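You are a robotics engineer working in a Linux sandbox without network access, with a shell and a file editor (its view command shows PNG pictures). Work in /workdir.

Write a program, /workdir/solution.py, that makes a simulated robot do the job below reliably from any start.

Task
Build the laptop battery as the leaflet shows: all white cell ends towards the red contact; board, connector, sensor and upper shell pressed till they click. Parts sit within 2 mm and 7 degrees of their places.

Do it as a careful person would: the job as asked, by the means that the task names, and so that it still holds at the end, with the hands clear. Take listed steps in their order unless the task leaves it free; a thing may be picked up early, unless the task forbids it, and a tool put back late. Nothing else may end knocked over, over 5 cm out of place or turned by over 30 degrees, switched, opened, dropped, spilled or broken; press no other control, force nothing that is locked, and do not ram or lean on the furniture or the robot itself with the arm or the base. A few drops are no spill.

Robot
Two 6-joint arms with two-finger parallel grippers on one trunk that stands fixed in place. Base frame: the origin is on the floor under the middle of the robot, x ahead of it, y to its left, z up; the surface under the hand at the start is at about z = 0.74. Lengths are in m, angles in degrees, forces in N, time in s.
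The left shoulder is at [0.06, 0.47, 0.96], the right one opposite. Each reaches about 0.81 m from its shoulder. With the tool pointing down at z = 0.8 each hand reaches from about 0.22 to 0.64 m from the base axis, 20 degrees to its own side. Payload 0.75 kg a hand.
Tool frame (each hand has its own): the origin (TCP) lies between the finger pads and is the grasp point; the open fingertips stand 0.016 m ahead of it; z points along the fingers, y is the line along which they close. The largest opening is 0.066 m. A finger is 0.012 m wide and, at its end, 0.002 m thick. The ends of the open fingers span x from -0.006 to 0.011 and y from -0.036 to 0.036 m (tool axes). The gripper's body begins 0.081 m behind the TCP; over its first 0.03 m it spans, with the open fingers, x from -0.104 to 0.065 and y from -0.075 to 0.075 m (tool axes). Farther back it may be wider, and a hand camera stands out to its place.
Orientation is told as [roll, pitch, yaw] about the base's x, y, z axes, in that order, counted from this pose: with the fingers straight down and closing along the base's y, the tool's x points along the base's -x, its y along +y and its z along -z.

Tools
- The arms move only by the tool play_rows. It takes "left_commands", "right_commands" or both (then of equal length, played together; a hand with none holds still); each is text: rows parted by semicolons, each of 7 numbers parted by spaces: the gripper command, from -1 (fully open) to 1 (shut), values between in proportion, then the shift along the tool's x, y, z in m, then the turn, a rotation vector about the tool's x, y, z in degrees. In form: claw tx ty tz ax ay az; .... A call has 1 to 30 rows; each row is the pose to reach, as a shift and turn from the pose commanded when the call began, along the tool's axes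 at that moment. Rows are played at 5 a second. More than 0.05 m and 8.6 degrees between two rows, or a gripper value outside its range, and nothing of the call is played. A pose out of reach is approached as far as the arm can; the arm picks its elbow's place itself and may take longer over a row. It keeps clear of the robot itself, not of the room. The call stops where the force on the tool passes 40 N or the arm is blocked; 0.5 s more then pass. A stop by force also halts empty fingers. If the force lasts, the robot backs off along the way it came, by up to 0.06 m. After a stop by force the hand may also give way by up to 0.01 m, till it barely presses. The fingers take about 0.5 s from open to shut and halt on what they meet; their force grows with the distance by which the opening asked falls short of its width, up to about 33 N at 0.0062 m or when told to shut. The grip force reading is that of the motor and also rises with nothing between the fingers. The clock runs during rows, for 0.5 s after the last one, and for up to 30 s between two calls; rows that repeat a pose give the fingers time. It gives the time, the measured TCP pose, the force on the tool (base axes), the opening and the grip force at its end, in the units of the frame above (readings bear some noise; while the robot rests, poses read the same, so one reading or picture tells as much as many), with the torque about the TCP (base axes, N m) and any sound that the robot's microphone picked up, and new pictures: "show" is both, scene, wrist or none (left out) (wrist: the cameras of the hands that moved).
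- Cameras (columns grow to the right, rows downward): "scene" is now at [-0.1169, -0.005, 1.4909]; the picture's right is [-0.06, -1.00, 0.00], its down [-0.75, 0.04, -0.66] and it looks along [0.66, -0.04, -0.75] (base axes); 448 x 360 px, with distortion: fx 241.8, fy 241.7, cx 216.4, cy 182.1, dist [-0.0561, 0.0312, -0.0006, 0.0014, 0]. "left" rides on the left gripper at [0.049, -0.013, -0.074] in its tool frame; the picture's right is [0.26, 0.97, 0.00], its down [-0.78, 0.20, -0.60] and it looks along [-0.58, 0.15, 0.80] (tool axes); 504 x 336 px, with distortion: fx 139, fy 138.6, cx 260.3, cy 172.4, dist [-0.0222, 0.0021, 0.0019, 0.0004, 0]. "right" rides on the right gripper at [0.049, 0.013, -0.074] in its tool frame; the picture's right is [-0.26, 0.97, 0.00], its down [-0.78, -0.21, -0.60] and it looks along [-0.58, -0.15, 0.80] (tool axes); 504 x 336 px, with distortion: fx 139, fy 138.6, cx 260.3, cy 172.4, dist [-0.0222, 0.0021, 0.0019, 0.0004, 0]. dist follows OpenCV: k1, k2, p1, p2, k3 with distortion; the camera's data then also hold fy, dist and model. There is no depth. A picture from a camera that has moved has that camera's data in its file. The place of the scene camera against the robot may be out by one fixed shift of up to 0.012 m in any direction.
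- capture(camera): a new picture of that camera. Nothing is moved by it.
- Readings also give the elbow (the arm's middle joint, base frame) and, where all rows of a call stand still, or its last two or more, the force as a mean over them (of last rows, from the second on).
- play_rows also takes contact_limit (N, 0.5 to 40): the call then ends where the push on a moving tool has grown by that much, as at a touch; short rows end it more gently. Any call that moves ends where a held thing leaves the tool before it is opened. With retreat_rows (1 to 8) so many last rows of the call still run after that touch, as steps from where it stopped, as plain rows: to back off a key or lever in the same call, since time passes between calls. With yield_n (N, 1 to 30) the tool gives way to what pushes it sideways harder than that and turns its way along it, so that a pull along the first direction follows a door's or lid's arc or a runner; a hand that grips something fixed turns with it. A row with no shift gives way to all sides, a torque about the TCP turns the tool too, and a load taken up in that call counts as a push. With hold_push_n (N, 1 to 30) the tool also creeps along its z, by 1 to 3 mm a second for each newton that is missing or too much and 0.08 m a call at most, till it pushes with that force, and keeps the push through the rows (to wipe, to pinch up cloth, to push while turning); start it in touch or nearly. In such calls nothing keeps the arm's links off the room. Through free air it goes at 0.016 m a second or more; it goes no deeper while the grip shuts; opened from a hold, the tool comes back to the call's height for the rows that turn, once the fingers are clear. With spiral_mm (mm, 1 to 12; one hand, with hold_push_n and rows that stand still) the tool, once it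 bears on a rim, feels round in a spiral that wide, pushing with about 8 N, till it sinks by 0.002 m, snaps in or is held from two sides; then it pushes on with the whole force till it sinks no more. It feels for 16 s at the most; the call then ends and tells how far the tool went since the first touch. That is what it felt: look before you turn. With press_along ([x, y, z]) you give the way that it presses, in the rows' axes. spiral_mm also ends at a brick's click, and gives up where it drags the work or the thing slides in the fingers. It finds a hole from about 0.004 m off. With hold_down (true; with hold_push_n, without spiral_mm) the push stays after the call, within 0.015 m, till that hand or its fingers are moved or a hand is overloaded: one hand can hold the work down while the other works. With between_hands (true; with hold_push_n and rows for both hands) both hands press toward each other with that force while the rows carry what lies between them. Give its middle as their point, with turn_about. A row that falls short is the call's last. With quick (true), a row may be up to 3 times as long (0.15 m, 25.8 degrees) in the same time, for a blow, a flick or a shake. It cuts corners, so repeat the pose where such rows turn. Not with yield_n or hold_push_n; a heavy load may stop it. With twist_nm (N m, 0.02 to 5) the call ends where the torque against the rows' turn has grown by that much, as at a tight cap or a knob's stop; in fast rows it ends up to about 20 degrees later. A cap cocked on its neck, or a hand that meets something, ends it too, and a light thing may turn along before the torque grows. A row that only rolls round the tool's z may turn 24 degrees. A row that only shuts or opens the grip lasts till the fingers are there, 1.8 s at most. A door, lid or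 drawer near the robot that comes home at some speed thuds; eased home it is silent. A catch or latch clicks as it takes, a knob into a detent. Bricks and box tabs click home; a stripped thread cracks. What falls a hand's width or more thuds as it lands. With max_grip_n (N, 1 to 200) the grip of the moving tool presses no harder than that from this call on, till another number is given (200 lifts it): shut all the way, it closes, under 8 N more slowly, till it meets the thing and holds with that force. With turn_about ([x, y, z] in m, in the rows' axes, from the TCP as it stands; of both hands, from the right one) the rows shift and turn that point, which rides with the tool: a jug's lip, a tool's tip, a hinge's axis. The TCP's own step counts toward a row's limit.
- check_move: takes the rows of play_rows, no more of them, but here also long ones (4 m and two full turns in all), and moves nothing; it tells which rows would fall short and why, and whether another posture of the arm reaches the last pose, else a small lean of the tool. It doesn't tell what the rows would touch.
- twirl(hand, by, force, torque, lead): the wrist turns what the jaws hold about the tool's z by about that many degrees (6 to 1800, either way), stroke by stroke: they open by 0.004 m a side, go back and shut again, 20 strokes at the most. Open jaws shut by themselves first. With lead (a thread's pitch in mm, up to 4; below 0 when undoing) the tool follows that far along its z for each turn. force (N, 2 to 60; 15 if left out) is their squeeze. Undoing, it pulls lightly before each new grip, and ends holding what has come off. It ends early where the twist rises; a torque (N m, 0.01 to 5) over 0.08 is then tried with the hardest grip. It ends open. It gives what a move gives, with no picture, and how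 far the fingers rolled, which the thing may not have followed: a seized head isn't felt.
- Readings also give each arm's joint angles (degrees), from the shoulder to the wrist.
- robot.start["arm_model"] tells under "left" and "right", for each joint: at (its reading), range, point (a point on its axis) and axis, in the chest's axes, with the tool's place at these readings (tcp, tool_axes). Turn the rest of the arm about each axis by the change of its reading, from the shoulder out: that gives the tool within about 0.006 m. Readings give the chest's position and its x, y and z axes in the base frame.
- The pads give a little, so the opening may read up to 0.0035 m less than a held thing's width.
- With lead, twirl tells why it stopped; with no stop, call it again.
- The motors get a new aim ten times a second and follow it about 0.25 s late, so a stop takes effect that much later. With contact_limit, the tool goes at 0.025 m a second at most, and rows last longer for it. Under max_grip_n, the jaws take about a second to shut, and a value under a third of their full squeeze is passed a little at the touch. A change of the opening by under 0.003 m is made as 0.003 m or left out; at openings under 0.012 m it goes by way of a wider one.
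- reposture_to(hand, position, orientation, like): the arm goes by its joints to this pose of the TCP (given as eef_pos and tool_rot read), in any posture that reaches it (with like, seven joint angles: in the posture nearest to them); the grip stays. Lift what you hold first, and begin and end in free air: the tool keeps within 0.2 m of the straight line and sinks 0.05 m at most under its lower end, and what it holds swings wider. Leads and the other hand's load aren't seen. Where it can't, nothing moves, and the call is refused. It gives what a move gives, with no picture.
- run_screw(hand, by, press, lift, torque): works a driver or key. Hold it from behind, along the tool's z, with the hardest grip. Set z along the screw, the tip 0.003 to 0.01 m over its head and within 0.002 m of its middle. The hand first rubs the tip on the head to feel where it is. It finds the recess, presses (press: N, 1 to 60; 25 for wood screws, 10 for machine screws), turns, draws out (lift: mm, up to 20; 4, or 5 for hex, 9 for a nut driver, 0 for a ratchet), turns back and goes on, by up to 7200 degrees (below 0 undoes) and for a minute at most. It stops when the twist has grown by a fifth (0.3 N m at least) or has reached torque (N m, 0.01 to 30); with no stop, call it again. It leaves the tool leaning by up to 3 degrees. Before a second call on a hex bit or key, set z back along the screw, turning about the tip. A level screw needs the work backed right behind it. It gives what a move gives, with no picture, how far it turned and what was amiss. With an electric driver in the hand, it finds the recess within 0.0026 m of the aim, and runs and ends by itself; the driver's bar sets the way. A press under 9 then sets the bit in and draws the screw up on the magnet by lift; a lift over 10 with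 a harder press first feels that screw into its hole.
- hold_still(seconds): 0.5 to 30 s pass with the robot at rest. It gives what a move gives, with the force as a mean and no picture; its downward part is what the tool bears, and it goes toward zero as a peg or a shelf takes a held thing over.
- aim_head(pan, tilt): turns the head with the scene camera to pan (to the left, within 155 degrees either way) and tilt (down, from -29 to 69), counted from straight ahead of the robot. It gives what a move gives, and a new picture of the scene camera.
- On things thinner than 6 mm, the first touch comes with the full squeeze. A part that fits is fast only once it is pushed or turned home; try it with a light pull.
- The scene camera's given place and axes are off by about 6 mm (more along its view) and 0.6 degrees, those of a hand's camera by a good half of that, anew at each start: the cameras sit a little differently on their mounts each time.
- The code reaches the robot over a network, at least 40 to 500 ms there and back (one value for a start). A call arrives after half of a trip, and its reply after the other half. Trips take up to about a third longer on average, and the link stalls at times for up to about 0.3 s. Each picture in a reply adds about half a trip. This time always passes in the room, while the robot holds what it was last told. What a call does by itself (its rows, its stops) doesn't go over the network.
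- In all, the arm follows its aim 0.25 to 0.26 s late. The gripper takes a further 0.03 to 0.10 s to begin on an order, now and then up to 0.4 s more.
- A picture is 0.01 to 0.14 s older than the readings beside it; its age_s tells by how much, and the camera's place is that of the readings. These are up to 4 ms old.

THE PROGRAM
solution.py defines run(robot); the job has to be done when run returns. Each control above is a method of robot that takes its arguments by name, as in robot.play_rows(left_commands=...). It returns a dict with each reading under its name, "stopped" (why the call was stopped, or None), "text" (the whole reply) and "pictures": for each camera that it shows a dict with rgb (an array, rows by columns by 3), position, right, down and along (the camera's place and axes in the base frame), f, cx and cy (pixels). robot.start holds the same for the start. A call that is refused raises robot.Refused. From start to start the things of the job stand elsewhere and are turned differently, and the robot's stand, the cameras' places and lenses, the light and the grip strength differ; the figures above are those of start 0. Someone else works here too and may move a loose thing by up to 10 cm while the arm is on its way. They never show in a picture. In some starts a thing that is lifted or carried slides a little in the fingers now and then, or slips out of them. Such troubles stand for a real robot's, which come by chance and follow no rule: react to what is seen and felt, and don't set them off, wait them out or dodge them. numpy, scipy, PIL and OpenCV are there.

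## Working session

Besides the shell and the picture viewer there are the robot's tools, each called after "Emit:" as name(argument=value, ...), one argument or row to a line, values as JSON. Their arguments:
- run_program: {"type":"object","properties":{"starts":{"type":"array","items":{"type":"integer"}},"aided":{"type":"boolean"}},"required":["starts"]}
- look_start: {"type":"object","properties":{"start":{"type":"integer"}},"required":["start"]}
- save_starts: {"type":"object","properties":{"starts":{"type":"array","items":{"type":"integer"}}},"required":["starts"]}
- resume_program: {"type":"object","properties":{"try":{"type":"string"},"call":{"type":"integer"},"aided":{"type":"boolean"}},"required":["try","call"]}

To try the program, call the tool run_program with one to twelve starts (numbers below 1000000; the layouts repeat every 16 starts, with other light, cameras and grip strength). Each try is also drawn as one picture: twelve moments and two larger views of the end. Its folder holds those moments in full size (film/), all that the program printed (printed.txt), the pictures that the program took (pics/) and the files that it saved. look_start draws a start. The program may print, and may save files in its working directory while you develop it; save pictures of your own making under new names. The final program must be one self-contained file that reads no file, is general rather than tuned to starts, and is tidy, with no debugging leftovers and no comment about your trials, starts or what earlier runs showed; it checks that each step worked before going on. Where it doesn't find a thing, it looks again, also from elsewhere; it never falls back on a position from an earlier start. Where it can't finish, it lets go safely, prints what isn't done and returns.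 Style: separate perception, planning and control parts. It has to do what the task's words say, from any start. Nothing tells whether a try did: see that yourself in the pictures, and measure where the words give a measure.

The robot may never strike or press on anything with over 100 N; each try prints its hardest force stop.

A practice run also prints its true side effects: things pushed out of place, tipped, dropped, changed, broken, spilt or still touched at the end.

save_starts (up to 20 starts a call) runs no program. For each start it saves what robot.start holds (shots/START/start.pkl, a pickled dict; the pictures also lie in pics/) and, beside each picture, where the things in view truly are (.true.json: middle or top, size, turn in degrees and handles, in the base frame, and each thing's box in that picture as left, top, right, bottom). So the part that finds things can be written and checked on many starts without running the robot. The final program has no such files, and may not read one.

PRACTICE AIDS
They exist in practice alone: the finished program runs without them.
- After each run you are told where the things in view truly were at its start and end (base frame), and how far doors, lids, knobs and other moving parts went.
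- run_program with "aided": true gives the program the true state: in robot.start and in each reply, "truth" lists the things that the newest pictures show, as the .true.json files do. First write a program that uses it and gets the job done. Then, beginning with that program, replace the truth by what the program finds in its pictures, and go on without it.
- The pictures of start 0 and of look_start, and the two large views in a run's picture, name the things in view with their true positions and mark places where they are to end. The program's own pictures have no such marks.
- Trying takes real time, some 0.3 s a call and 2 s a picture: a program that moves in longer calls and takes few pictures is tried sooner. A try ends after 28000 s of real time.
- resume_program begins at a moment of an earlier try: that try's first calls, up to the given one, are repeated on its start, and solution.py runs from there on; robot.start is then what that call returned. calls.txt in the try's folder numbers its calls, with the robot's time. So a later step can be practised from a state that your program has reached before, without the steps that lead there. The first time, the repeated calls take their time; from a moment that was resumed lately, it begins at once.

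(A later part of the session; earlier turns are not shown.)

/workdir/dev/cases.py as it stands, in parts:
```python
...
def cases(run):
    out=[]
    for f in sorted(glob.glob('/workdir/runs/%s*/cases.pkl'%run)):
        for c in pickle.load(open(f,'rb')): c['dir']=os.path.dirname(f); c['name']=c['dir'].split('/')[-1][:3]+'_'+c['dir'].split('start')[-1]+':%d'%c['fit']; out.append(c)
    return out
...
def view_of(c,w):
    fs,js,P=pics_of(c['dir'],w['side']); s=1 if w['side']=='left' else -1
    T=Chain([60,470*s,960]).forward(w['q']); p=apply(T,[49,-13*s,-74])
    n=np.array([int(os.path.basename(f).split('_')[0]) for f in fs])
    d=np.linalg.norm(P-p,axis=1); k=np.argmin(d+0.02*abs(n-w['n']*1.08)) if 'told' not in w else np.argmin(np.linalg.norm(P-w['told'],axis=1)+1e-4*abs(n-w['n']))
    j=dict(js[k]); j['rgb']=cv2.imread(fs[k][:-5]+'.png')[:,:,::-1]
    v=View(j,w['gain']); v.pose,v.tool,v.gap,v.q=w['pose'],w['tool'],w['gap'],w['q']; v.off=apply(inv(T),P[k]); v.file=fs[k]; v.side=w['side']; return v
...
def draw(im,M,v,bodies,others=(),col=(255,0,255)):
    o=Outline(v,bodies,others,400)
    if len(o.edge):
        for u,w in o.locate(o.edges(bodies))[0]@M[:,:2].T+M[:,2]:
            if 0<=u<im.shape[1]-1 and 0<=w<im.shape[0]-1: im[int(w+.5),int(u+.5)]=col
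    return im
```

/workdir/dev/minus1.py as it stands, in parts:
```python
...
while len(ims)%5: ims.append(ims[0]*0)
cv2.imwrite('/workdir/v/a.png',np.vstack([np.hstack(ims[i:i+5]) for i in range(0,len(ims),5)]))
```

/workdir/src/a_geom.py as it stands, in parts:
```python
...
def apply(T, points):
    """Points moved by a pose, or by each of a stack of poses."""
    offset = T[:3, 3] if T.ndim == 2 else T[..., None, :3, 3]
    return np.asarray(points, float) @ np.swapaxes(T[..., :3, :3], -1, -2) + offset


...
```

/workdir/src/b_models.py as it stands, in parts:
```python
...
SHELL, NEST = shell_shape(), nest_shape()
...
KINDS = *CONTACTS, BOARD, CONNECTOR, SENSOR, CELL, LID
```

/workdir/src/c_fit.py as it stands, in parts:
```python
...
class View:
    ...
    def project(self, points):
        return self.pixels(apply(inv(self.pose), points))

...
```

```bash
cd /workdir; cat dev/trace.py
```

```text
import pickle, time, os
np.set_printoptions(suppress=True,linewidth=220,precision=2)
TR=dict(calls=[],fits=[],t0=time.time(),ims=[],n=0,verbose=True)
def trace_call(arm,free):
    TR['calls'].append((arm.side,arm.chain.inverse(arm.command),arm.q.copy(),arm.way.copy(),free,arm.reply['t'],np.r_[arm.reply[arm.side+'_wrist_force'],arm.reply[arm.side+'_wrist_torque']],arm.gap,arm.opening))
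    TR['t']=arm.reply['t']
    txt=[l for l in arm.reply['text'].split('\n') if any(k in l for k in('sound','click','thud','crack','heard'))]
    if txt: note('SOUND',txt)
    if arm.reply['stopped']: note('STOPPED',str(arm.reply['stopped'])[:160].replace('\n',' '))
    if 'out of reach' in arm.reply['text']: note('SHORT',[l[:170] for l in arm.reply['text'].split('\n') if 'out of reach' in l])
    if truth_of(arm.reply): TR['truth']=truth_of(arm.reply)
def fmt(a):
    if hasattr(a,'_fields'): return ' '.join('%s %.1f'%x for x in zip(a._fields,a))
    if isinstance(a,np.ndarray): return '['+' '.join('%.1f'%x for x in a.ravel())+']'
    if isinstance(a,list) and a and isinstance(a[0],tuple): return ' '.join('('+','.join(str(x) if not isinstance(x,(float,np.floating)) else '%g'%round(float(x),2) for x in t)+')' for t in a)
    return str(a)
def note(*a):
    with open('log.txt','a') as f: print('[%d %.0f]'%(TR['robot']._n,TR.get('t',0)),*map(fmt,a),file=f)
def trace_start(job):
    TR['robot']=job.rig.robot; TR['job']=job
    if 'dev_start' in globals(): dev_start(job)
def state_of(job):
    B=job.bench
    return dict(n=TR['robot']._n,shell=B.shell,play=B.play,clutter=B.clutter.__dict__,
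        parts=[dict(p.__dict__,kind=KINDS.index(p.kind),holder=None,place=None if p.place is None else [q is p.place for q in p.kind.places].index(True)) for p in B.parts],
        arms=[dict(cal=(a.calibration.x,a.calibration.P,a.calibration.q),lag=(a.lag.x,a.lag.P),mount=a.mount,gain=a.gain,way=a.way,opening=a.opening,command=a.command) for a in job.rig.arms])
def trace_step(job,kind,place):
    k=[p is place for _,p in job.steps].index(True); note('=== STEP',k,kind.name,'cpu %.0f'%time.process_time())
    os.makedirs('st',exist_ok=True); pickle.dump(state_of(job),open('st/%d.pkl'%k,'wb'))
def picture_of(view,bodies,others=(),label='',size=330,focus=None):
    o=Outline(view,bodies,others,400)
    px=o.locate(o.edges(bodies))[0] if len(o.edge) else np.array([[0,0],[view.width,view.height]])
    lo,hi=px.min(0)-10,px.max(0)+10
    if focus is not None: lo,hi=focus[:2],focus[2:]
    c,h=(np.add(lo,hi))/2,max(np.subtract(hi,lo).max()/2,35); z=size/(2*h)
    M=np.array([[-z,0,size/2+z*c[0]],[0,-z,size/2+z*c[1]]])
    im=cv2.warpAffine(view.rgb.clip(0,255).astype(np.uint8)[:,:,::-1],M,(size,size),flags=cv2.INTER_CUBIC)
    im=((im/255.)**.7*255).astype(np.uint8)
    for u,v in px@M[:,:2].T+M[:,2]:
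        if 0<=u<size-1 and 0<=v<size-1: im[int(v+.5),int(u+.5)]=(255,0,255)
    cv2.putText(im,label,(3,13),0,.42,(0,255,255),1)
    return im
def keep_image(im):
    os.makedirs('fit',exist_ok=True); cv2.imwrite('fit/%03d.jpg'%TR['n'],im,[cv2.IMWRITE_JPEG_QUALITY,92]); TR['n']+=1
def trace_fit(tag,fit,*more):
    if not TR['verbose']: return
    view,place,others=fit.sights[-1]
    note(' fit',TR['n'],tag,'agr %.2f len %d'%(fit.agreement,fit.length),fit.x[:6],*more)
    keep_image(picture_of(view,place(fit.x),others,'%d %s %.2f'%(TR['n'],tag,fit.agreement)))
def trace_end():
    pickle.dump(TR['calls'],open('calls.pkl','wb')); note('real %.0f cpu %.0f'%(time.time()-TR['t0'],time.process_time()))
def truth_of(o):
    t=o.get('truth',[]); return t['things'] if isinstance(t,dict) else t
def truth_pose(t):
    T=shift(np.array(t['centre'])*1000); n=t['name']
    if 'contact' in n: return T@turn(Z,t['yaw'])
    if n in('control board','connector','heat sensor'): return T@turn(Z,t['yaw']+270)@turn(Y,t['tilt'])
    return T@turn(Z,t['yaw']+90)@turn(X,0)
LIMIT,STEP_LIMIT=3200,600
class Enough(BaseException): pass
def trace_view(view): view.n=TR['robot']._n; view.truth=truth_of(view.arm.reply); view.side=view.arm.side; view.gain=view.arm.gain
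def trace_move(job):
    if TR.get('t',0)>LIMIT or TR.get('t',0)-TR['t_step']>STEP_LIMIT: note('OUT OF TIME'); trace_end(); raise Enough
_step=trace_step
def trace_step(job,kind,place): TR['t_step']=TR.get('t',0); _step(job,kind,place)
_run=run
def run(robot):
    try: _run(robot)
    except Enough: print('out of time')
TR['cases']=[]
def true_frame(B):
    y=min((-90,-40,10,60,110,160),key=lambda y:abs(y-B.shell[1,3])); x=min((448,498),key=lambda x:abs(x-B.shell[0,3]))
    return B.shell@shift(-x,-y,-740)
def trace_case(B,part,views,spread,bodies,tag,T,seen):
    start=bodies(np.zeros(len(spread)),UPRIGHT)[0][1]; v=views[-1]; F=true_frame(B); true=None
    ts=[t for t in v.truth if t['name']==part.kind.name]
    if ts:
        t=min(ts,key=lambda t:np.linalg.norm(apply(F,np.array(t['centre'])*1000)-start[:3,3])); c=apply(F,np.array(t['centre'])*1000)
        true=dict(t,at=c); d=T[:3,3]-c
        note('   truth',tag,'err',d,'tool',d@v.tool[:3,:3],'start off %.1f'%np.linalg.norm(start[:3,3]-c),'tilt',t['tilt'],'' if seen else 'UNSEEN')
    TR['cases'].append(dict(fit=TR['n']-1,tag=tag,kind=KINDS.index(part.kind),start=start,T=T,seen=seen,spread=np.array(spread),true=true,F=F,shell=B.shell,twins=part.twins,
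        in_hand=part.in_hand,holder_gap=part.holder.gap if part.holder else None,others=[(KINDS.index(p.kind),p.pose) for p in B.parts if p is not part],
        views=[dict(n=w.n,side=w.side,pose=w.pose,tool=w.tool,gap=w.gap,gain=w.gain,q=w.q) for w in views]))
_end=trace_end
def trace_end(): pickle.dump(TR['cases'],open('cases.pkl','wb')); _end()
```

```bash
cd /workdir; ls runs/017_start65/film runs/017_start65/pics | tr '\n' ' ' | cut -c1-1500; cat dev/cases.py; sed -n 1,200p src/f_plan.py
```

```text
runs/017_start65/film: 00_0s.png 01_53s.png 02_176s.png 03_276s.png 04_534s.png 05_811s.png 06_1053s.png 07_1246s.png 08_1666s.png 09_1980s.png 10_2461s.png 11_2521s.png  runs/017_start65/pics: 000_left.json 000_left.png 000_right.json 000_right.png 000_scene.json 000_scene.png 006_scene.json 006_scene.png 007_left.json 007_left.png 008_left.json 008_left.png 010_left.json 010_left.png 011_left.json 011_left.png 012_left.json 012_left.png 014_left.json 014_left.png 017_left.json 017_left.png 020_left.json 020_left.png 021_left.json 021_left.png 026_right.json 026_right.png 027_right.json 027_right.png 029_right.json 029_right.png 030_right.json 030_right.png 033_right.json 033_right.png 036_right.json 036_right.png 039_right.json 039_right.png 040_right.json 040_right.png 042_right.json 042_right.png 046_right.json 046_right.png 048_right.json 048_right.png 056_right.json 056_right.png 057_right.json 057_right.png 065_right.json 065_right.png 067_left.json 067_left.png 069_left.json 069_left.png 076_left.json 076_left.png 077_left.json 077_left.png 078_left.json 078_left.png 086_left.json 086_left.png 096_left.json 096_left.png 1004_left.json 1004_left.png 1005_left.json 1005_left.png 101_left.json 101_left.png 1022_left.json 1022_left.png 1043_left.json 1043_left.png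 104_right.json 104_right.png 1059_left.json 1059_left.png 105_right.json 105_right.png 1074_left.json 1074_left.png 1087_left.json 1087_left.png 1094_left.json 1094_left.png 1095_left.json 1095_left.png 1096_lef
from lib import *
def cases(run):
    out=[]
    for f in sorted(glob.glob('/workdir/runs/%s*/cases.pkl'%run)):
        for c in pickle.load(open(f,'rb')): c['dir']=os.path.dirname(f); c['name']=c['dir'].split('/')[-1][:3]+'_'+c['dir'].split('start')[-1]+':%d'%c['fit']; out.append(c)
    return out
@functools.lru_cache(None)
def pics_of(d,side):
    fs=sorted(glob.glob('%s/pics/*_%s.json'%(d,side)),key=lambda f:int(os.path.basename(f).split('_')[0])); js=[json.load(open(f)) for f in fs]
    return fs,js,np.array([j['position'] for j in js])*1000
def view_of(c,w):
    fs,js,P=pics_of(c['dir'],w['side']); s=1 if w['side']=='left' else -1
    T=Chain([60,470*s,960]).forward(w['q']); p=apply(T,[49,-13*s,-74])
    n=np.array([int(os.path.basename(f).split('_')[0]) for f in fs])
    d=np.linalg.norm(P-p,axis=1); k=np.argmin(d+0.02*abs(n-w['n']*1.08)) if 'told' not in w else np.argmin(np.linalg.norm(P-w['told'],axis=1)+1e-4*abs(n-w['n']))
    j=dict(js[k]); j['rgb']=cv2.imread(fs[k][:-5]+'.png')[:,:,::-1]
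    v=View(j,w['gain']); v.pose,v.tool,v.gap,v.q=w['pose'],w['tool'],w['gap'],w['q']; v.off=apply(inv(T),P[k]); v.file=fs[k]; v.side=w['side']; return v
def crop(v,T,kind,size=420,hmax=65,gamma=.6,flip=-1):
    px=v.project(apply(T,np.concatenate(kind.shape.corners)))
    lo,hi=px.min(0).clip(0),px.max(0).clip(max=(503,335)); m=(lo+hi)/2; h=min(max(hi-lo)/2+6,hmax)
    z=size/2/h*flip; M=np.array([[z,0,size/2-z*m[0]],[0,z,size/2-z*m[1]]])
    im=cv2.warpAffine(v.rgb.clip(0,255).astype(np.uint8)[:,:,::-1],M,(size,size),flags=cv2.INTER_CUBIC)
    return ((im/255.)**gamma*255).astype(np.uint8),M
def draw(im,M,v,bodies,others=(),col=(255,0,255)):
    o=Outline(v,bodies,others,400)
    if len(o.edge):
        for u,w in o.locate(o.edges(bodies))[0]@M[:,:2].T+M[:,2]:
            if 0<=u<im.shape[1]-1 and 0<=w<im.shape[0]-1: im[int(w+.5),int(u+.5)]=col
    return im
# ======================================================================================
# Planning: grasps, room for the hand, and ways through the air
# ======================================================================================

FINGER_POINTS = np.array([(x, y, z) for z in (16, 13, 10, 6, 1, -6, -16, -32, -55)
                          for x in np.linspace(max(-2.1 - 0.37 * (16 - z), -25.6), 7.8 + 0.22 * (16 - z), 3)
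                          for y in (0.1 + 0.102 * (16 - z), 1.5 + 0.44 * (16 - max(z, -38)))])
BODY = Shape().box((-104, 68), (-75, 75), (-125, -79), BLACK).box((-45, 45), (-45, 45), (-240, -111), BLACK)
BODY_POINTS = np.array([(x, y, -79) for x in np.linspace(-104, 68, 8) for y in np.linspace(-75, 75, 7)]
                       + [(x, y, -125) for x in (-104, -18, 68) for y in (-75, 0, 75)]
                       + [(x, y, z) for x in (-45, 45) for y in (-45, 45) for z in (-170, -240)])


def finger_cloud(openings):
    """The points of both fingers, for each opening."""
    one = FINGER_POINTS + np.multiply.outer(np.asarray(openings, float) / 2, Y)[..., None, :]
    return np.concatenate([one, one * [1, -1, 1]], -2)


def hand_cloud(opening):
    return np.r_[finger_cloud(opening), BODY_POINTS]


def clearance(points, solids):
    """The least distance of each set of points from (shape, pose) solids, up to 30 mm."""
    flat = points.reshape(-1, 3)
    least = np.full(len(flat), 30.0)
    for shape, T in solids:
        corners = apply(T, np.concatenate(shape.corners))
        near = np.flatnonzero(flat[:, 2] < corners[:, 2].max() + 30)
        near = near[((flat[near] > corners.min(0) - 30) & (flat[near] < corners.max(0) + 30)).all(1)]
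        if len(near):
            least[near] = np.minimum(least[near], shape.clearance(apply(inv(T), flat[near])))
    return least.reshape(points.shape[:-1]).min(-1)


def pointing(tip, yaw=0.0, lean=0.0, towards=0.0):
    """The tool pose with the fingertips at a place, pointing down and, by lean, towards a heading."""
    return shift(tip) @ turn(Z, towards) @ turn(Y, -lean) @ turn(Z, yaw - towards) @ DOWN @ inv(TIP)


def drawn_back(tool, way):
    return tool @ shift(0, 0, -way)


def spread_for(width):
    """The opening with which fingers come to a part of that width."""
    return np.minimum(np.where(width < 10, width + 12, width + 9.5), OPEN)


def loosened(kind, width):
    """The opening with which fingers leave a part."""
    return np.minimum(width + (4 if kind is CELL else 9), OPEN)


def hands_apart(tool, width, tools, widths):
    """How much room a hand leaves each of some others on one part, while either is open."""
    room = np.full(len(tools), np.inf)
    for opening, openings in (width, spread_for(widths)), (spread_for(width), widths):
        theirs, mine = inv(tool) @ tools, inv(tools) @ tool
        bodies = np.minimum(BODY.clearance(apply(theirs, BODY_POINTS)), BODY.clearance(apply(mine, BODY_POINTS)))
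        room = np.minimum(room, bodies.min(1) / 3 - 3)
        for points, gap in ((apply(theirs, finger_cloud(openings)), opening),
                            (apply(mine, finger_cloud(opening)), openings[:, None])):
            room = np.minimum(room, BODY.clearance(points).min(1) - 6)
            points[..., 1] = np.abs(points[..., 1]) - gap / 2
            room = np.minimum(room, FINGERS[1].clearance(points).min(1))
    return room


class Grasp(collections.namedtuple("Grasp", "arm tool width in_air", defaults=[False])):
    """An arm's hold on a part: the tool's pose in the part's frame, the width in the fingers,
    and whether the part is taken from the other hand or from the table."""


class Grasps:
    """All ways to hold a kind of part, with a cost for being off the middle or aslant."""

    def __init__(self, kind):
        half, found = kind.half, []
        for close, entry, side in itertools.product(range(3), range(3), (-1, 1)):
            if close == entry or half[close] > 29 or (kind in (CELL, LID) and (close, entry, side) != (0, 2, 1)):
                continue
            along = 3 - close - entry
            last = half[along] - 5
            offsets = np.linspace(-last, last, 2 * int(last / 12) + 3)
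            if kind is BOARD and close == 0:
                offsets = CHIPS if entry == 2 else ()
            across, normal = np.eye(3)[close], side * np.eye(3)[entry]
            for lean, offset, flip in itertools.product(range(-40, 41, 10), offsets, (-1, 1)):
                corner = 5 * abs(np.sin(np.radians(lean)))
                depth = min({CELL: 12.0, LID: 9.0}.get(kind, 7.0), 2 * half[entry] - corner)
                ahead = apply(turn(across, lean), -normal)
                tip = normal * (half[entry] - depth) + offset * np.eye(3)[along]
                axes = np.c_[np.cross(flip * across, ahead), flip * across, ahead]
                cost = (lean / (35 if half[entry] > 4 else 25)) ** 2 + 2 * (offset / (half[along] + 15)) ** 2
                found.append((pose(axes, tip) @ inv(TIP), 2 * half[close], cost))
        self.tools, self.widths, self.costs = map(np.array, zip(*found))
        self.spun = kind.alike[:, None] @ self.tools
        self.sides = kind.alike if kind is CELL else [UPRIGHT, FACE_UP, FACE_DOWN, *(turn(X, a) for a in (90, 180, 270))]

    def side_for(self, tool):
        """How a part comes to lie when it is set down by a hand that holds it so."""
        return min(self.sides, key=lambda side: (side @ tool)[2, 2])

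    def passing(self, tool, width):
        """For each grasp: the cost of taking the part over with it from a hand that holds it so,
        and the tool pose for that."""
        spun = self.spun[::1 + len(self.spun) // 20]
        apart = np.degrees(np.arccos((spun[..., :3, 2] @ tool[:3, 2]).clip(-1, 1)))
        able = (apart > 65) & (apart < 135) & (np.linalg.norm((spun @ TIP - tool @ TIP)[..., :3, 3], axis=-1) > 5)
        room = np.zeros(able.shape)
        room[able] = hands_apart(tool, width, spun[able], np.broadcast_to(self.widths, able.shape)[able])
        room /= np.where(np.abs(spun[..., :3, 1] @ tool[:3, 1]) > 0.8, 4, 1)
        cost = np.where(room > 1, 2 / room.clip(1, 6) + ((apart - 95) / 50) ** 2, np.inf)
        return cost.min(0), spun[cost.argmin(0), np.arange(len(self.tools))]

    def cost_like(self, tool):
        return self.costs[np.linalg.norm((self.spun - tool)[..., :3, :] / (1, 1, 1, 30), axis=(2, 3)).min(0).argmin()]

    @functools.lru_cache(maxsize=None)
    def passing_from(self, index):
        return self.passing(self.tools[index], self.widths[index])


GRASPS = {kind: Grasps(kind) for kind in KINDS}


class Entry:
    """The way of a part into its seat with one end, the toe, ahead of the other, the heel."""

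    State = collections.namedtuple("State", "toe heel back across")

    def __init__(self, kind, seat, end):
        self.kind, self.seat, self.end = kind, seat, end
        self.toe, self.heel = (shift(0, side * kind.half[1], -kind.half[2]) for side in (end, -end))
        self.rise = 2 * kind.half[1] * np.sin(np.radians(kind.tilt))
        self.ahead, self.aside = end * seat[:3, 1], seat[:3, 0]
        self.last = 8.0 if kind is CELL else 0.0

    def pose(self, height, tilt=0.0, back=0.0, across=0.0, yaw=0.0):
        """The part with its toe that far over, behind and beside its place, and a share of the tilt."""
        tilted = about(self.toe, [0, 0, 0, -self.end * tilt * self.kind.tilt, 0, 0])
        return self.seat @ shift(across, -self.end * back, height) @ tilted @ turn(Z, yaw)

    def state(self, T):
        toe, heel = ((inv(self.seat @ point) @ T @ point)[:3, 3] for point in (self.toe, self.heel))
        return self.State(toe[2], heel[2], -self.end * toe[1], toe[0])


class Planner:
    """Plans within what the bench knows."""

    REGRASP, FEW = 2.0, 14

    def __init__(self, bench, arms):
        self.bench, self.arms, self.tried = bench, arms, []

    def other(self, arm):
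        return self.arms[1] if arm is self.arms[0] else self.arms[0]

    @staticmethod
    def closeness(tools, poses, way):
        """For a stack of tool poses: from 0 for each that is far from some poses to 1 for each that is the same."""
        return sum(np.exp(-np.linalg.norm((tools - T)[..., :3, :] / (0.6, 0.6, 0.6, way), axis=(-2, -1))) for T in poses)

    def stand_cost(self, arm, tools, openings, but=None, spare=1.0):
        """What it costs to have the tool at a stack of poses; infinite where it cannot be.
        Plans for later keep something to spare, so that a closer look does not upset them."""
        cost, able = np.full(tools.shape[:-2], np.inf), tools[..., 2, 2] < -0.6 - 0.06 * spare
        margin = np.zeros(able.shape)
        margin[able] = np.minimum(arm.calibration.margin(tools[able]),
                                  arm.calibration.margin(drawn_back(tools[able], 35)) + 1)
        able &= margin > 2.5 * spare
        if able.any():
            solids, chosen = self.bench.solids(but), tools[able]
            tips, body = apply(chosen, finger_cloud(np.broadcast_to(openings, able.shape)[able])), apply(chosen, BODY_POINTS)
            beside = clearance(tips, solids)
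            over = np.minimum(clearance(body, solids), body[..., 2].min(1) - TABLE_Z)
            depth = self.bench.clutter.depth(body) if self.bench.clutter else 0
            cost[able] = np.where((tips[..., 2].min(1) > TABLE_Z - 5 + 2 * spare) & (beside > spare - 0.8) & (over > 6 * spare),
                                  2 / (1 + beside.clip(0)) ** 2 + 8 / over.clip(3) + 4 / margin[able].clip(2)
                                  + 3 * (1 + chosen[:, 2, 2]) + 0.1 * depth + 10 * self.closeness(chosen, arm.mishaps, 60),
                                  np.inf)
        return cost

    def pick_costs(self, arm, part, but=None):
        """For each symmetry and grasp. A grasp like one that has been tried in vain costs more, and
        so does one with a finger higher than the other: a cell would roll out under it."""
        grasps = GRASPS[part.kind]
        tools = part.lying @ grasps.spun
        return (self.stand_cost(arm, tools, spread_for(grasps.widths), but or part) + grasps.costs
                + 2 * self.closeness(tools, self.tried, 20) + 50 * np.abs(tools[..., 2, 1]) ** 3)

    def place_costs(self, arm, part, place, tools, widths, spare=1.0):
        """For each end that may lead, each symmetry and each of the tool poses."""
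        kind, costs = part.kind, []
        tools = np.where((widths < 2 * kind.half[0] + 1)[:, None, None], kind.alike[:, None] @ tools, np.eye(4))
        entries = [Entry(kind, self.bench.seat(place), end) for end in (1, -1)]
        home = self.stand_cost(arm, entries[0].pose(entries[0].last) @ tools, loosened(kind, widths), part, spare)
```

```bash
cd /workdir; sed -n 200,425p src/f_plan.py
```

```text
        home = self.stand_cost(arm, entries[0].pose(entries[0].last) @ tools, loosened(kind, widths), part, spare)
        for entry in entries:
            costs.append(np.full(home.shape, np.inf))
            able = np.isfinite(home)
            leading = entry.pose(max(kind.mouth - entry.rise, 0), 1, 1.5) @ tools[able]
            costs[-1][able] = 0.6 * home[able] + 3 * self.closeness(leading, self.tried, 20) + 0.4 * self.stand_cost(
                arm, leading, np.broadcast_to(widths, able.shape)[able], part, spare)
        return np.array(costs)

    def entry(self, part, place):
        """The cost, the symmetry and the way for putting a part in as it is held; or None."""
        costs = self.place_costs(part.holder, part, place, inv(part.in_hand)[None], np.array([part.width]), 0.0)[..., 0]
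        end, spin = np.unravel_index(costs.argmin(), costs.shape)
        if np.isfinite(costs.min()):
            return costs.min(), inv(part.kind.alike[spin]), Entry(part.kind, self.bench.seat(place), (1, -1)[end])

    def holds(self, part, place):
        """The least cost of bringing a part to its place, and the series of grasps for that: it may change
        hands twice, of which the first time by way of the table. If it is held, that grasp is the first."""
        grasps, plans, starts = GRASPS[part.kind], [(np.inf, None)], []
        ends = {arm: self.place_costs(arm, part, place, grasps.tools, grasps.widths).min((0, 1)) + 2 * grasps.costs
                for arm in self.arms}
        if part.holder:
            held, direct = Grasp(part.holder, inv(part.in_hand), part.width), self.entry(part, place)
            starts.append((0.0, held, UPRIGHT, lambda: grasps.passing(held.tool, held.width)))
            plans += [(direct[0] + 2 * grasps.cost_like(held.tool), [held])] if direct else []
        for arm in () if part.holder else self.arms:
            costs = self.pick_costs(arm, part)
            spins, costs = part.kind.alike[costs.argmin(0)], costs.min(0)
            for k in {*self.cheapest(costs), *self.cheapest(costs + ends[arm])[:1]}:
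                grasp = Grasp(arm, spins[k] @ grasps.tools[k], grasps.widths[k])
                starts.append((costs[k], grasp, spins[k], functools.partial(grasps.passing_from, k)))
                plans.append((costs[k] + ends[arm][k], [grasp]))
        best, fee = min(plans, key=lambda plan: plan[0]), self.REGRASP + 0.5 * part.regrasps
        starts.sort(key=lambda start: start[0])
        for cost, *start in starts:
            best = self.by_hand_over(part, ends, best, fee, cost + fee + 5 * (part.kind is LID), *start)
        for cost, grasp, *_ in starts[:4]:
            best = self.by_stopover(part, ends, best, fee, cost + fee + grasps.cost_like(grasp.tool), grasp)
        return best

    def by_hand_over(self, part, ends, best, fee, start, grasp, spin, passing):
        """The best plan so far, or a better one in which the other hand takes over from that grasp."""
        grasps, giver, taker = GRASPS[part.kind], grasp.arm, self.other(grasp.arm)
        if start + min(ends[taker].min(), fee + ends[giver].min()) >= best[0]:
            return best
        onward, tools = passing()
        options = [(start + (onward + ends[taker])[k], k, None) for k in self.cheapest(onward + ends[taker])[:3]]
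        for last in self.cheapest(ends[giver]) if part.kind not in (CELL, LID) else ():
            rest = start + fee + ends[giver][last]
            if rest < best[0]:
                via = onward + grasps.costs + grasps.passing_from(last)[0]
                options += [(rest + via[k], k, last) for k in self.cheapest(via)[:2]]
        for cost, k, last in sorted(options, key=lambda option: option[0]):
            series = [grasp, Grasp(taker, spin @ tools[k], grasps.widths[k], True)]
            series += [] if last is None else [Grasp(giver, spin @ grasps.tools[last], grasps.widths[last], True)]
            if cost < best[0] and all(self.meeting(*pair) is not None for pair in zip(series, series[1:])):
                return cost, series
        return best

    def by_stopover(self, part, ends, best, fee, start, grasp):
        """The best plan so far, or a better one in which the part is set down from that grasp."""
        grasps, options = GRASPS[part.kind], []
        above = np.where((part.kind is CELL) | ((grasps.side_for(grasp.tool) @ grasps.tools)[:, 2, 2] < -0.7), 0, np.inf)
        for arm in self.arms:
            options += [(ends[arm][k], [Grasp(arm, grasps.tools[k], grasps.widths[k])])
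                        for k in self.cheapest(ends[arm] + above)[:2]]
            for last in self.cheapest(np.where(above, ends[arm], np.inf))[:4] if start + fee + 1 < best[0] else ():
                via = fee + ends[arm][last] + grasps.costs + grasps.passing_from(last)[0] + above
                options += [(via[k], [Grasp(self.other(arm), grasps.tools[k], grasps.widths[k]),
                                      Grasp(arm, grasps.tools[last], grasps.widths[last], True)])
                            for k in self.cheapest(via)[:1]]
        for cost, series in sorted(options, key=lambda option: option[0]):
            if start + cost + 1 < best[0] and (len(series) == 1 or self.meeting(*series) is not None):
                cost += start + self.stopover(part, grasp, series[0])[0]
                best = min(best, (cost, [grasp, *series]), key=lambda plan: plan[0])
        return best

    def cheapest(self, costs):
        order = np.argsort(costs)[:self.FEW]
        return order[np.isfinite(costs[order])].tolist()

    def trial_poses(self):
        chance, poses = np.random.default_rng(0), np.tile(np.eye(4), (20000, 1, 1))
        poses[:, :3, :3] = Rotation.random(len(poses), chance).as_matrix()
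        poses[:, :3, 3] = chance.uniform((330, -50, 830), (420, 50, 980), (len(poses), 3))
        return poses

    def meeting(self, giving, taking):
        """A pose in the air for a part, at which both hands can hold it; or None."""
        poses = self.trial_poses
        for grasp in giving, taking:
            ahead = poses[:, :3, :3] @ grasp.tool[:3, 2]
            poses = poses[(ahead[:, 2] < -0.2) & (ahead[:, 1] * grasp.arm.sign < -0.3)]
        cost = 0.008 * poses[:, 2, 3]
        for grasp in giving, taking:
            tools, calibration = poses @ grasp.tool, grasp.arm.calibration
            margin = np.minimum(calibration.margin(tools), calibration.margin(drawn_back(tools, 60)))
            body = apply(tools, BODY_POINTS[[0, 6, 49, 55, 56, 58, 62, 64]]).min(1)
            able = (margin > 6) & (body[:, 2] > TABLE_Z + 50) & (body[:, 0] > 180)
            cost += np.where(able, 10 / margin.clip(1) + (1 + tools[:, 2, 2]) ** 2 + np.abs(tools[:, 0, 2] - 0.2), np.inf)
        return poses[cost.argmin()] if np.isfinite(cost).any() else None

    def room_for(self, part, poses):
        """How much bare table there is round a part at each of some poses."""
        points = apply(poses, part.kind.cloud)
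        return np.minimum(self.bench.clutter.at(self.bench.clutter.room, points).min(1),
                          clearance(points, self.bench.solids(part)))

    def stopover(self, part, giving, taking=None):
        """The cost and the pose of a place on the table where a hand can set a part down, and
        where it can be taken again with a given grasp."""
        kind, chance, side = part.kind, np.random.default_rng(0), GRASPS[part.kind].side_for(giving.tool)
        poses = np.tile(np.eye(4), (8000, 1, 1))
        poses[:, :3, :3] = Chain.spin(2, chance.uniform(-180, 180, len(poses)))
        poses[:, :2, 3] = chance.uniform((270, -300), (640, 300), (len(poses), 2))
        poses[:, 2, 3] = TABLE_Z + (kind.half[2] if kind is CELL else np.abs(side[2, :3]) @ kind.half)
        holds = [giving._replace(tool=side @ giving.tool)]
        holds += [taking if kind is CELL else taking._replace(tool=side @ taking.tool)] if taking else []
        for arm, tool, *_ in holds:
            poses = poses[arm.calibration.margin(poses @ tool) > 4]
        room = self.room_for(part, poses @ side) if len(poses) else np.zeros(0)
        poses, room = poses[room > 8][:300], room[room > 8][:300]
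        cost = 12 / room + sum(self.stand_cost(arm, poses @ tool, spread_for(width), part) for arm, tool, width, _ in holds)
        return (cost.min(), poses[cost.argmin()] @ side) if np.isfinite(cost).any() else (np.inf, None)

    def touch(self, part, points, yaws=range(0, 360, 30)):
        """The cost, the arm and the tool pose for bringing shut fingers to the first of some points on a part,
        and on to the others."""
        tools = np.array([pointing(points[0], yaw, lean, towards) for yaw in yaws
                          for lean, towards in [(0, 0), *itertools.product(range(8, 49, 8), range(-90, 91, 15))]])
        costs = np.array([np.mean([self.stand_cost(arm, shift(point - points[0]) @ tools, 0.0, part, 0.5)
                                   for point in points], 0) for arm in self.arms])
        arm, k = np.unravel_index(costs.argmin(), costs.shape)
        return costs.min(), self.arms[arm], tools[k]

    def pull(self, part):
        """The arm, the tool pose behind a part, the way to draw it nearer and where it will then lie; or None."""
        T, best = part.lying, (np.inf, None)
        for side in (shift(T[:3, 3]) @ turn(Z, heading(T[:3, 1]) + 90 * quarter) for quarter in range(4)):
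            half = np.abs(apply(inv(side) @ T, np.concatenate(part.kind.shape.corners))).max(0)
            levers = np.linspace(8 - half[1], half[1] - 8, 5) if half[1] > 40 else [0.0]
            for lever, gap in itertools.product(levers if side[0, 0] > 0.4 else (), (16, 12, 8)):
                tip = apply(side, (half[0] + gap - 7 * (part.kind is CELL), lever, max(half[2] - 2, 3 - half[2])))
                touch, arm, tool = self.touch(part, [tip, tip - 50 * side[:3, 0]])
                for length in (30, 55, 80) if touch - gap / 4 < best[0] else ():
                    spread = 0.64 * (half[0] ** 2 + half[1] ** 2)
                    share = length / (lever ** 2 + spread)
                    moved = Part(part.kind, about(side, [-share * spread, 0, 0, 0, 0, np.degrees(share * lever)]) @ T)
                    pick = min(self.pick_costs(other, moved, part).min() for other in self.arms)
                    cost = (touch - gap / 4 + min(pick, 14 - length / 40) + length / 60
                            + 0.3 * max(10 - self.room_for(part, moved.lying[None])[0], 0))
                    if cost < best[0]:
                        best = cost, (arm, tool, -(length + gap / 2) * side[:3, 0], moved.lying)
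        return best[1]

    def sights(self, arm, seed):
        """Five poses from which a hand sees much of the lower shell, in postures as unlike as may be."""
        chance, shell = np.random.default_rng(seed), self.bench.shell
        tools = np.array([pointing(shell[:3, 3] + (x, arm.sign * y, z), *angles) for x, y, z, *angles in
                          chance.uniform((-90, 0, 55, -180, 0, -180), (30, 170, 90, 180, 30, 180), (2000, 6))])
        tools = tools[np.isfinite(self.stand_cost(arm, tools, OPEN))]
        seen = apply(inv(tools) @ shell, [(x, y, 10) for x in (-25, 25) for y in np.linspace(-110, 110, 12)])
        seen = ((abs(seen[..., 0] - 57) < 53) & (abs(seen[..., 1]) < 130)).sum(1)
        tools = tools[seen >= np.percentile(seen, 70)]
        q = arm.calibration.posture(tools) * [2, 2, 1, 2, 2, 0.6]
        chosen = [abs(q[:, 3:] - [0, 140, 0]).sum(1).argmin()]
        for _ in range(4):
            chosen.append(np.linalg.norm(q[:, None] - q[chosen], axis=2).min(1).argmax())
        return tools[sorted(chosen, key=lambda k: q[k, 5])]

    def closer_sights(self, arm, spot):
        """Up to three poses, low and well apart, from which a hand sees the table round a spot."""
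        chance, spot, chosen = np.random.default_rng(len(self.bench.decoys)), np.r_[spot[:2], TABLE_Z], []
        tools = np.array([pointing(spot + offset, *angles) for offset, angles in zip(
            chance.uniform((-110, -110, 70), (70, 110, 120), (1000, 3)), chance.uniform((-180, 0, -180), (180, 30, 180), (1000, 3)))])
        aim = apply(inv(tools), spot[None])[:, 0]
        cost = (self.stand_cost(arm, tools, OPEN) + np.hypot(aim[:, 0] - 55, aim[:, 1]) / 20
                + self.bench.clutter.depth(apply(tools, hand_cloud(OPEN))) + abs(arm.calibration.posture(tools)[:, 5]) / 90)
        while len(chosen) < 3 and cost.min() < 9:
            chosen.append(tools[cost.argmin()])
            cost[np.linalg.norm(tools[:, :2, 3] - chosen[-1][:2, 3], axis=1) < 70] = np.inf
        return chosen

    def route(self, arm, goal):
        """Joint postures from where the arm is to a pose, on the lowest way that clears everything."""
        ends = arm.q, arm.calibration.posture(goal)
        held = [part for part in self.bench.parts if part.holder is arm]
        cloud = np.concatenate([hand_cloud(arm.opening)] + [apply(part.in_hand, part.kind.cloud) for part in held])
        other, best = self.other(arm), None
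        for height in (0, 70, 110, 160, 220) if self.bench.clutter else (100,):
            vias = [ends[0], *(self.raised(arm, q, height) for q in ends), ends[1]]
            path = np.concatenate([self.joint_steps(arm, a, b) for a, b in zip(vias, vias[1:]) if a is not b])
            if not self.bench.clutter:
                return path
            points = apply(arm.calibration.tool(np.r_[[ends[0]], path]), cloud)
            room = np.min([clearance(points, self.bench.solids() + other.solids()), points[..., 2].min(1) - TABLE_Z,
                           30 - self.bench.clutter.depth(points)], 0)
            tips = points[:, 0]
            way = [np.linalg.norm(tips - tips[k], axis=1) for k in (0, -1)]
            wanted = np.min([np.full(len(room), 28), room[0] - 3 + 0.2 * way[0], room[-1] - 3 + 0.2 * way[1]], 0)
            lack = (wanted - room).max()
            if lack <= 0:
                return path
            if best is None or lack < best[0] - 1:
                best = lack, path
        return best[1]

    @staticmethod
    def raised(arm, q, height):
        """The posture with the fingertips at least that high over the table."""
        tool = arm.calibration.tool(q)
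        lift = TABLE_Z + height - (tool @ TIP)[2, 3]
        if lift <= 0:
            return q
        inward = unit((arm.chain.shoulder - tool[:3, 3]) * (1, 1, 0))
        tools = np.array([shift(lift * Z + way * inward) @ tool for way in range(0, 100, 5)])
        return arm.calibration.posture(tools[arm.calibration.margin(tools).clip(max=4).argmax()]).clip(Chain.LOW, Chain.HIGH)

    @staticmethod
    def joint_steps(arm, a, b):
        sweep = arm.chain.forward(a + np.linspace(0, 1, 13)[:, None] * (b - a))
        length, angle = np.sum([distance(A, B) for A, B in zip(sweep, sweep[1:])], 0)
        count = int(max(length / 36, angle / 7.5)) + 1
        return a + np.linspace(0, 1, count + 1)[1:, None] * (b - a)
```

```bash
cd /workdir; cat > dev/look.py <<'E'
# look.py RUN fit ids... : zoomed unflipped crops round the part of these cases, with the shell drawn
import sys
from cases import *
run=sys.argv[1]; ids=list(map(int,sys.argv[2:])); ims=[]
for c in cases(run):
    if c['fit'] in ids:
        v=view_of(c,c['views'][-1]); k=KINDS[c['kind']]
        px=v.project(c['T'][:3,3][None])[0]; size=440; h=48; z=-size/2/h
        M=np.array([[z,0,size/2-z*px[0]],[0,z,size/2-z*px[1]]])
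        im=cv2.warpAffine(v.rgb.clip(0,255).astype(np.uint8)[:,:,::-1],M,(size,size),flags=cv2.INTER_CUBIC); im=((im/255.)**.6*255).astype(np.uint8)
        draw(im,M,v,[(k.shape,c['T'])],v.hand)
        cv2.putText(im,c['name'],(3,13),0,.45,(0,255,255),1); ims.append(im)
while len(ims)%3: ims.append(ims[0]*0)
cv2.imwrite('/workdir/v/a.png',np.vstack([np.hstack(ims[i:i+3]) for i in range(0,len(ims),3)]))
E
dev/py dev/look.py 017_start65 109 111 122 124 126 132
```

```text
(no output)
```

View /workdir/v/a.png

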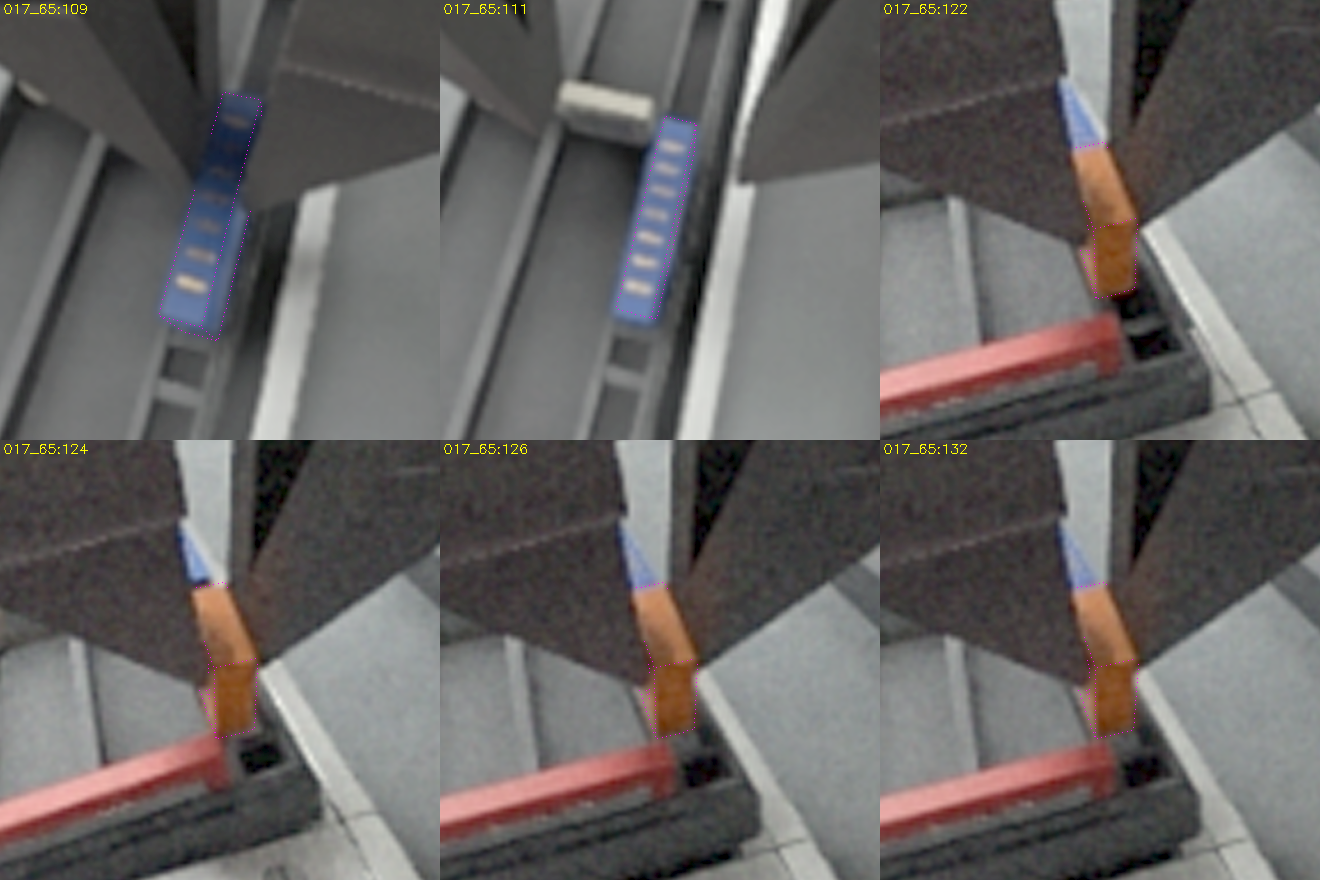

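```bash
cd /workdir; cat > dev/full.py <<'E'
# full.py RUN fit ids... : whole pictures (turned) with the shell and nest as believed
import sys
from cases import *
run=sys.argv[1]; ids=list(map(int,sys.argv[2:])); ims=[]
for c in cases(run):
    if c['fit'] in ids:
        v=view_of(c,c['views'][-1]); k=KINDS[c['kind']]
        px=v.project(apply(c['shell'],np.concatenate(NEST.corners))); px=px[np.isfinite(px).all(1)]
        lo,hi=px.min(0).clip(0),px.max(0).clip(max=(503,335)); m=(lo+hi)/2; size=660; h=min(max(hi-lo)/2+6,120); z=-size/2/h
        M=np.array([[z,0,size/2-z*m[0]],[0,z,size/2-z*m[1]]])
        im=cv2.warpAffine(v.rgb.clip(0,255).astype(np.uint8)[:,:,::-1],M,(size,size),flags=cv2.INTER_CUBIC); im=((im/255.)**.6*255).astype(np.uint8)
        draw(im,M,v,[(SHELL,c['shell'])],v.hand+[(NEST,c['shell'])]); draw(im,M,v,[(NEST,c['shell'])],v.hand+[(SHELL,c['shell'])],(0,255,0))
        cv2.putText(im,c['name'],(3,13),0,.45,(0,255,255),1); ims.append(im)
while len(ims)%2: ims.append(ims[0]*0)
cv2.imwrite('/workdir/v/a.png',np.vstack([np.hstack(ims[i:i+2]) for i in range(0,len(ims),2)]))
E
dev/py dev/full.py 017_start65 122 124 126 132; grep "shell right" runs/017_start65/log.txt | sed -n '/\[29[0-9] /,/\[345 /p' | head -14
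```

```text
[294 670]  fit 119 shell right agr 0.29 len 1626 [0.5 1.4 0.2 -0.1 -1.1 -0.1]
[295 672]  fit 121 shell right agr 0.32 len 1586 [1.4 0.4 -0.2 0.2 -0.7 -0.7]
[300 680]  fit 123 shell right agr 0.34 len 1469 [0.5 2.6 -0.5 -1.6 -1.0 -0.3]
[306 689]  fit 125 shell right agr 0.31 len 1581 [-0.8 1.0 -0.2 -0.7 -0.7 0.5]
[311 696]  fit 127 shell right agr 0.31 len 1565 [0.1 0.7 0.7 -0.4 -0.6 0.1]
[316 704]  fit 129 shell right agr 0.23 len 1528 [-0.2 0.2 0.4 -0.0 -0.1 0.3]
[322 712]  fit 131 shell right agr 0.24 len 1594 [0.6 -0.4 0.1 0.0 0.1 0.5]
[328 721]  fit 133 shell right agr 0.22 len 1503 [-0.5 -0.1 0.1 0.3 -0.3 -0.1]
[335 731]  fit 135 shell right agr 0.22 len 1579 [-0.6 0.3 0.3 0.2 -0.4 -0.0]
[342 741]  fit 137 shell right agr 0.25 len 1524 [0.6 0.4 0.4 0.1 -0.1 0.2]
[350 754]  fit 139 shell right agr 0.22 len 1530 [-0.4 1.2 0.1 -0.5 -0.6 -0.5]
[355 761]  fit 141 shell right agr 0.22 len 1515 [0.3 -0.0 0.1 -0.1 -0.7 -0.4]
[369 779]  fit 143 shell right agr 0.17 len 1706 [0.1 -0.8 0.3 0.4 -0.3 0.3]
[370 782]  fit 145 shell right agr 0.08 len 2211 [-0.8 -0.2 -0.0 0.1 -0.5 0.1]
```

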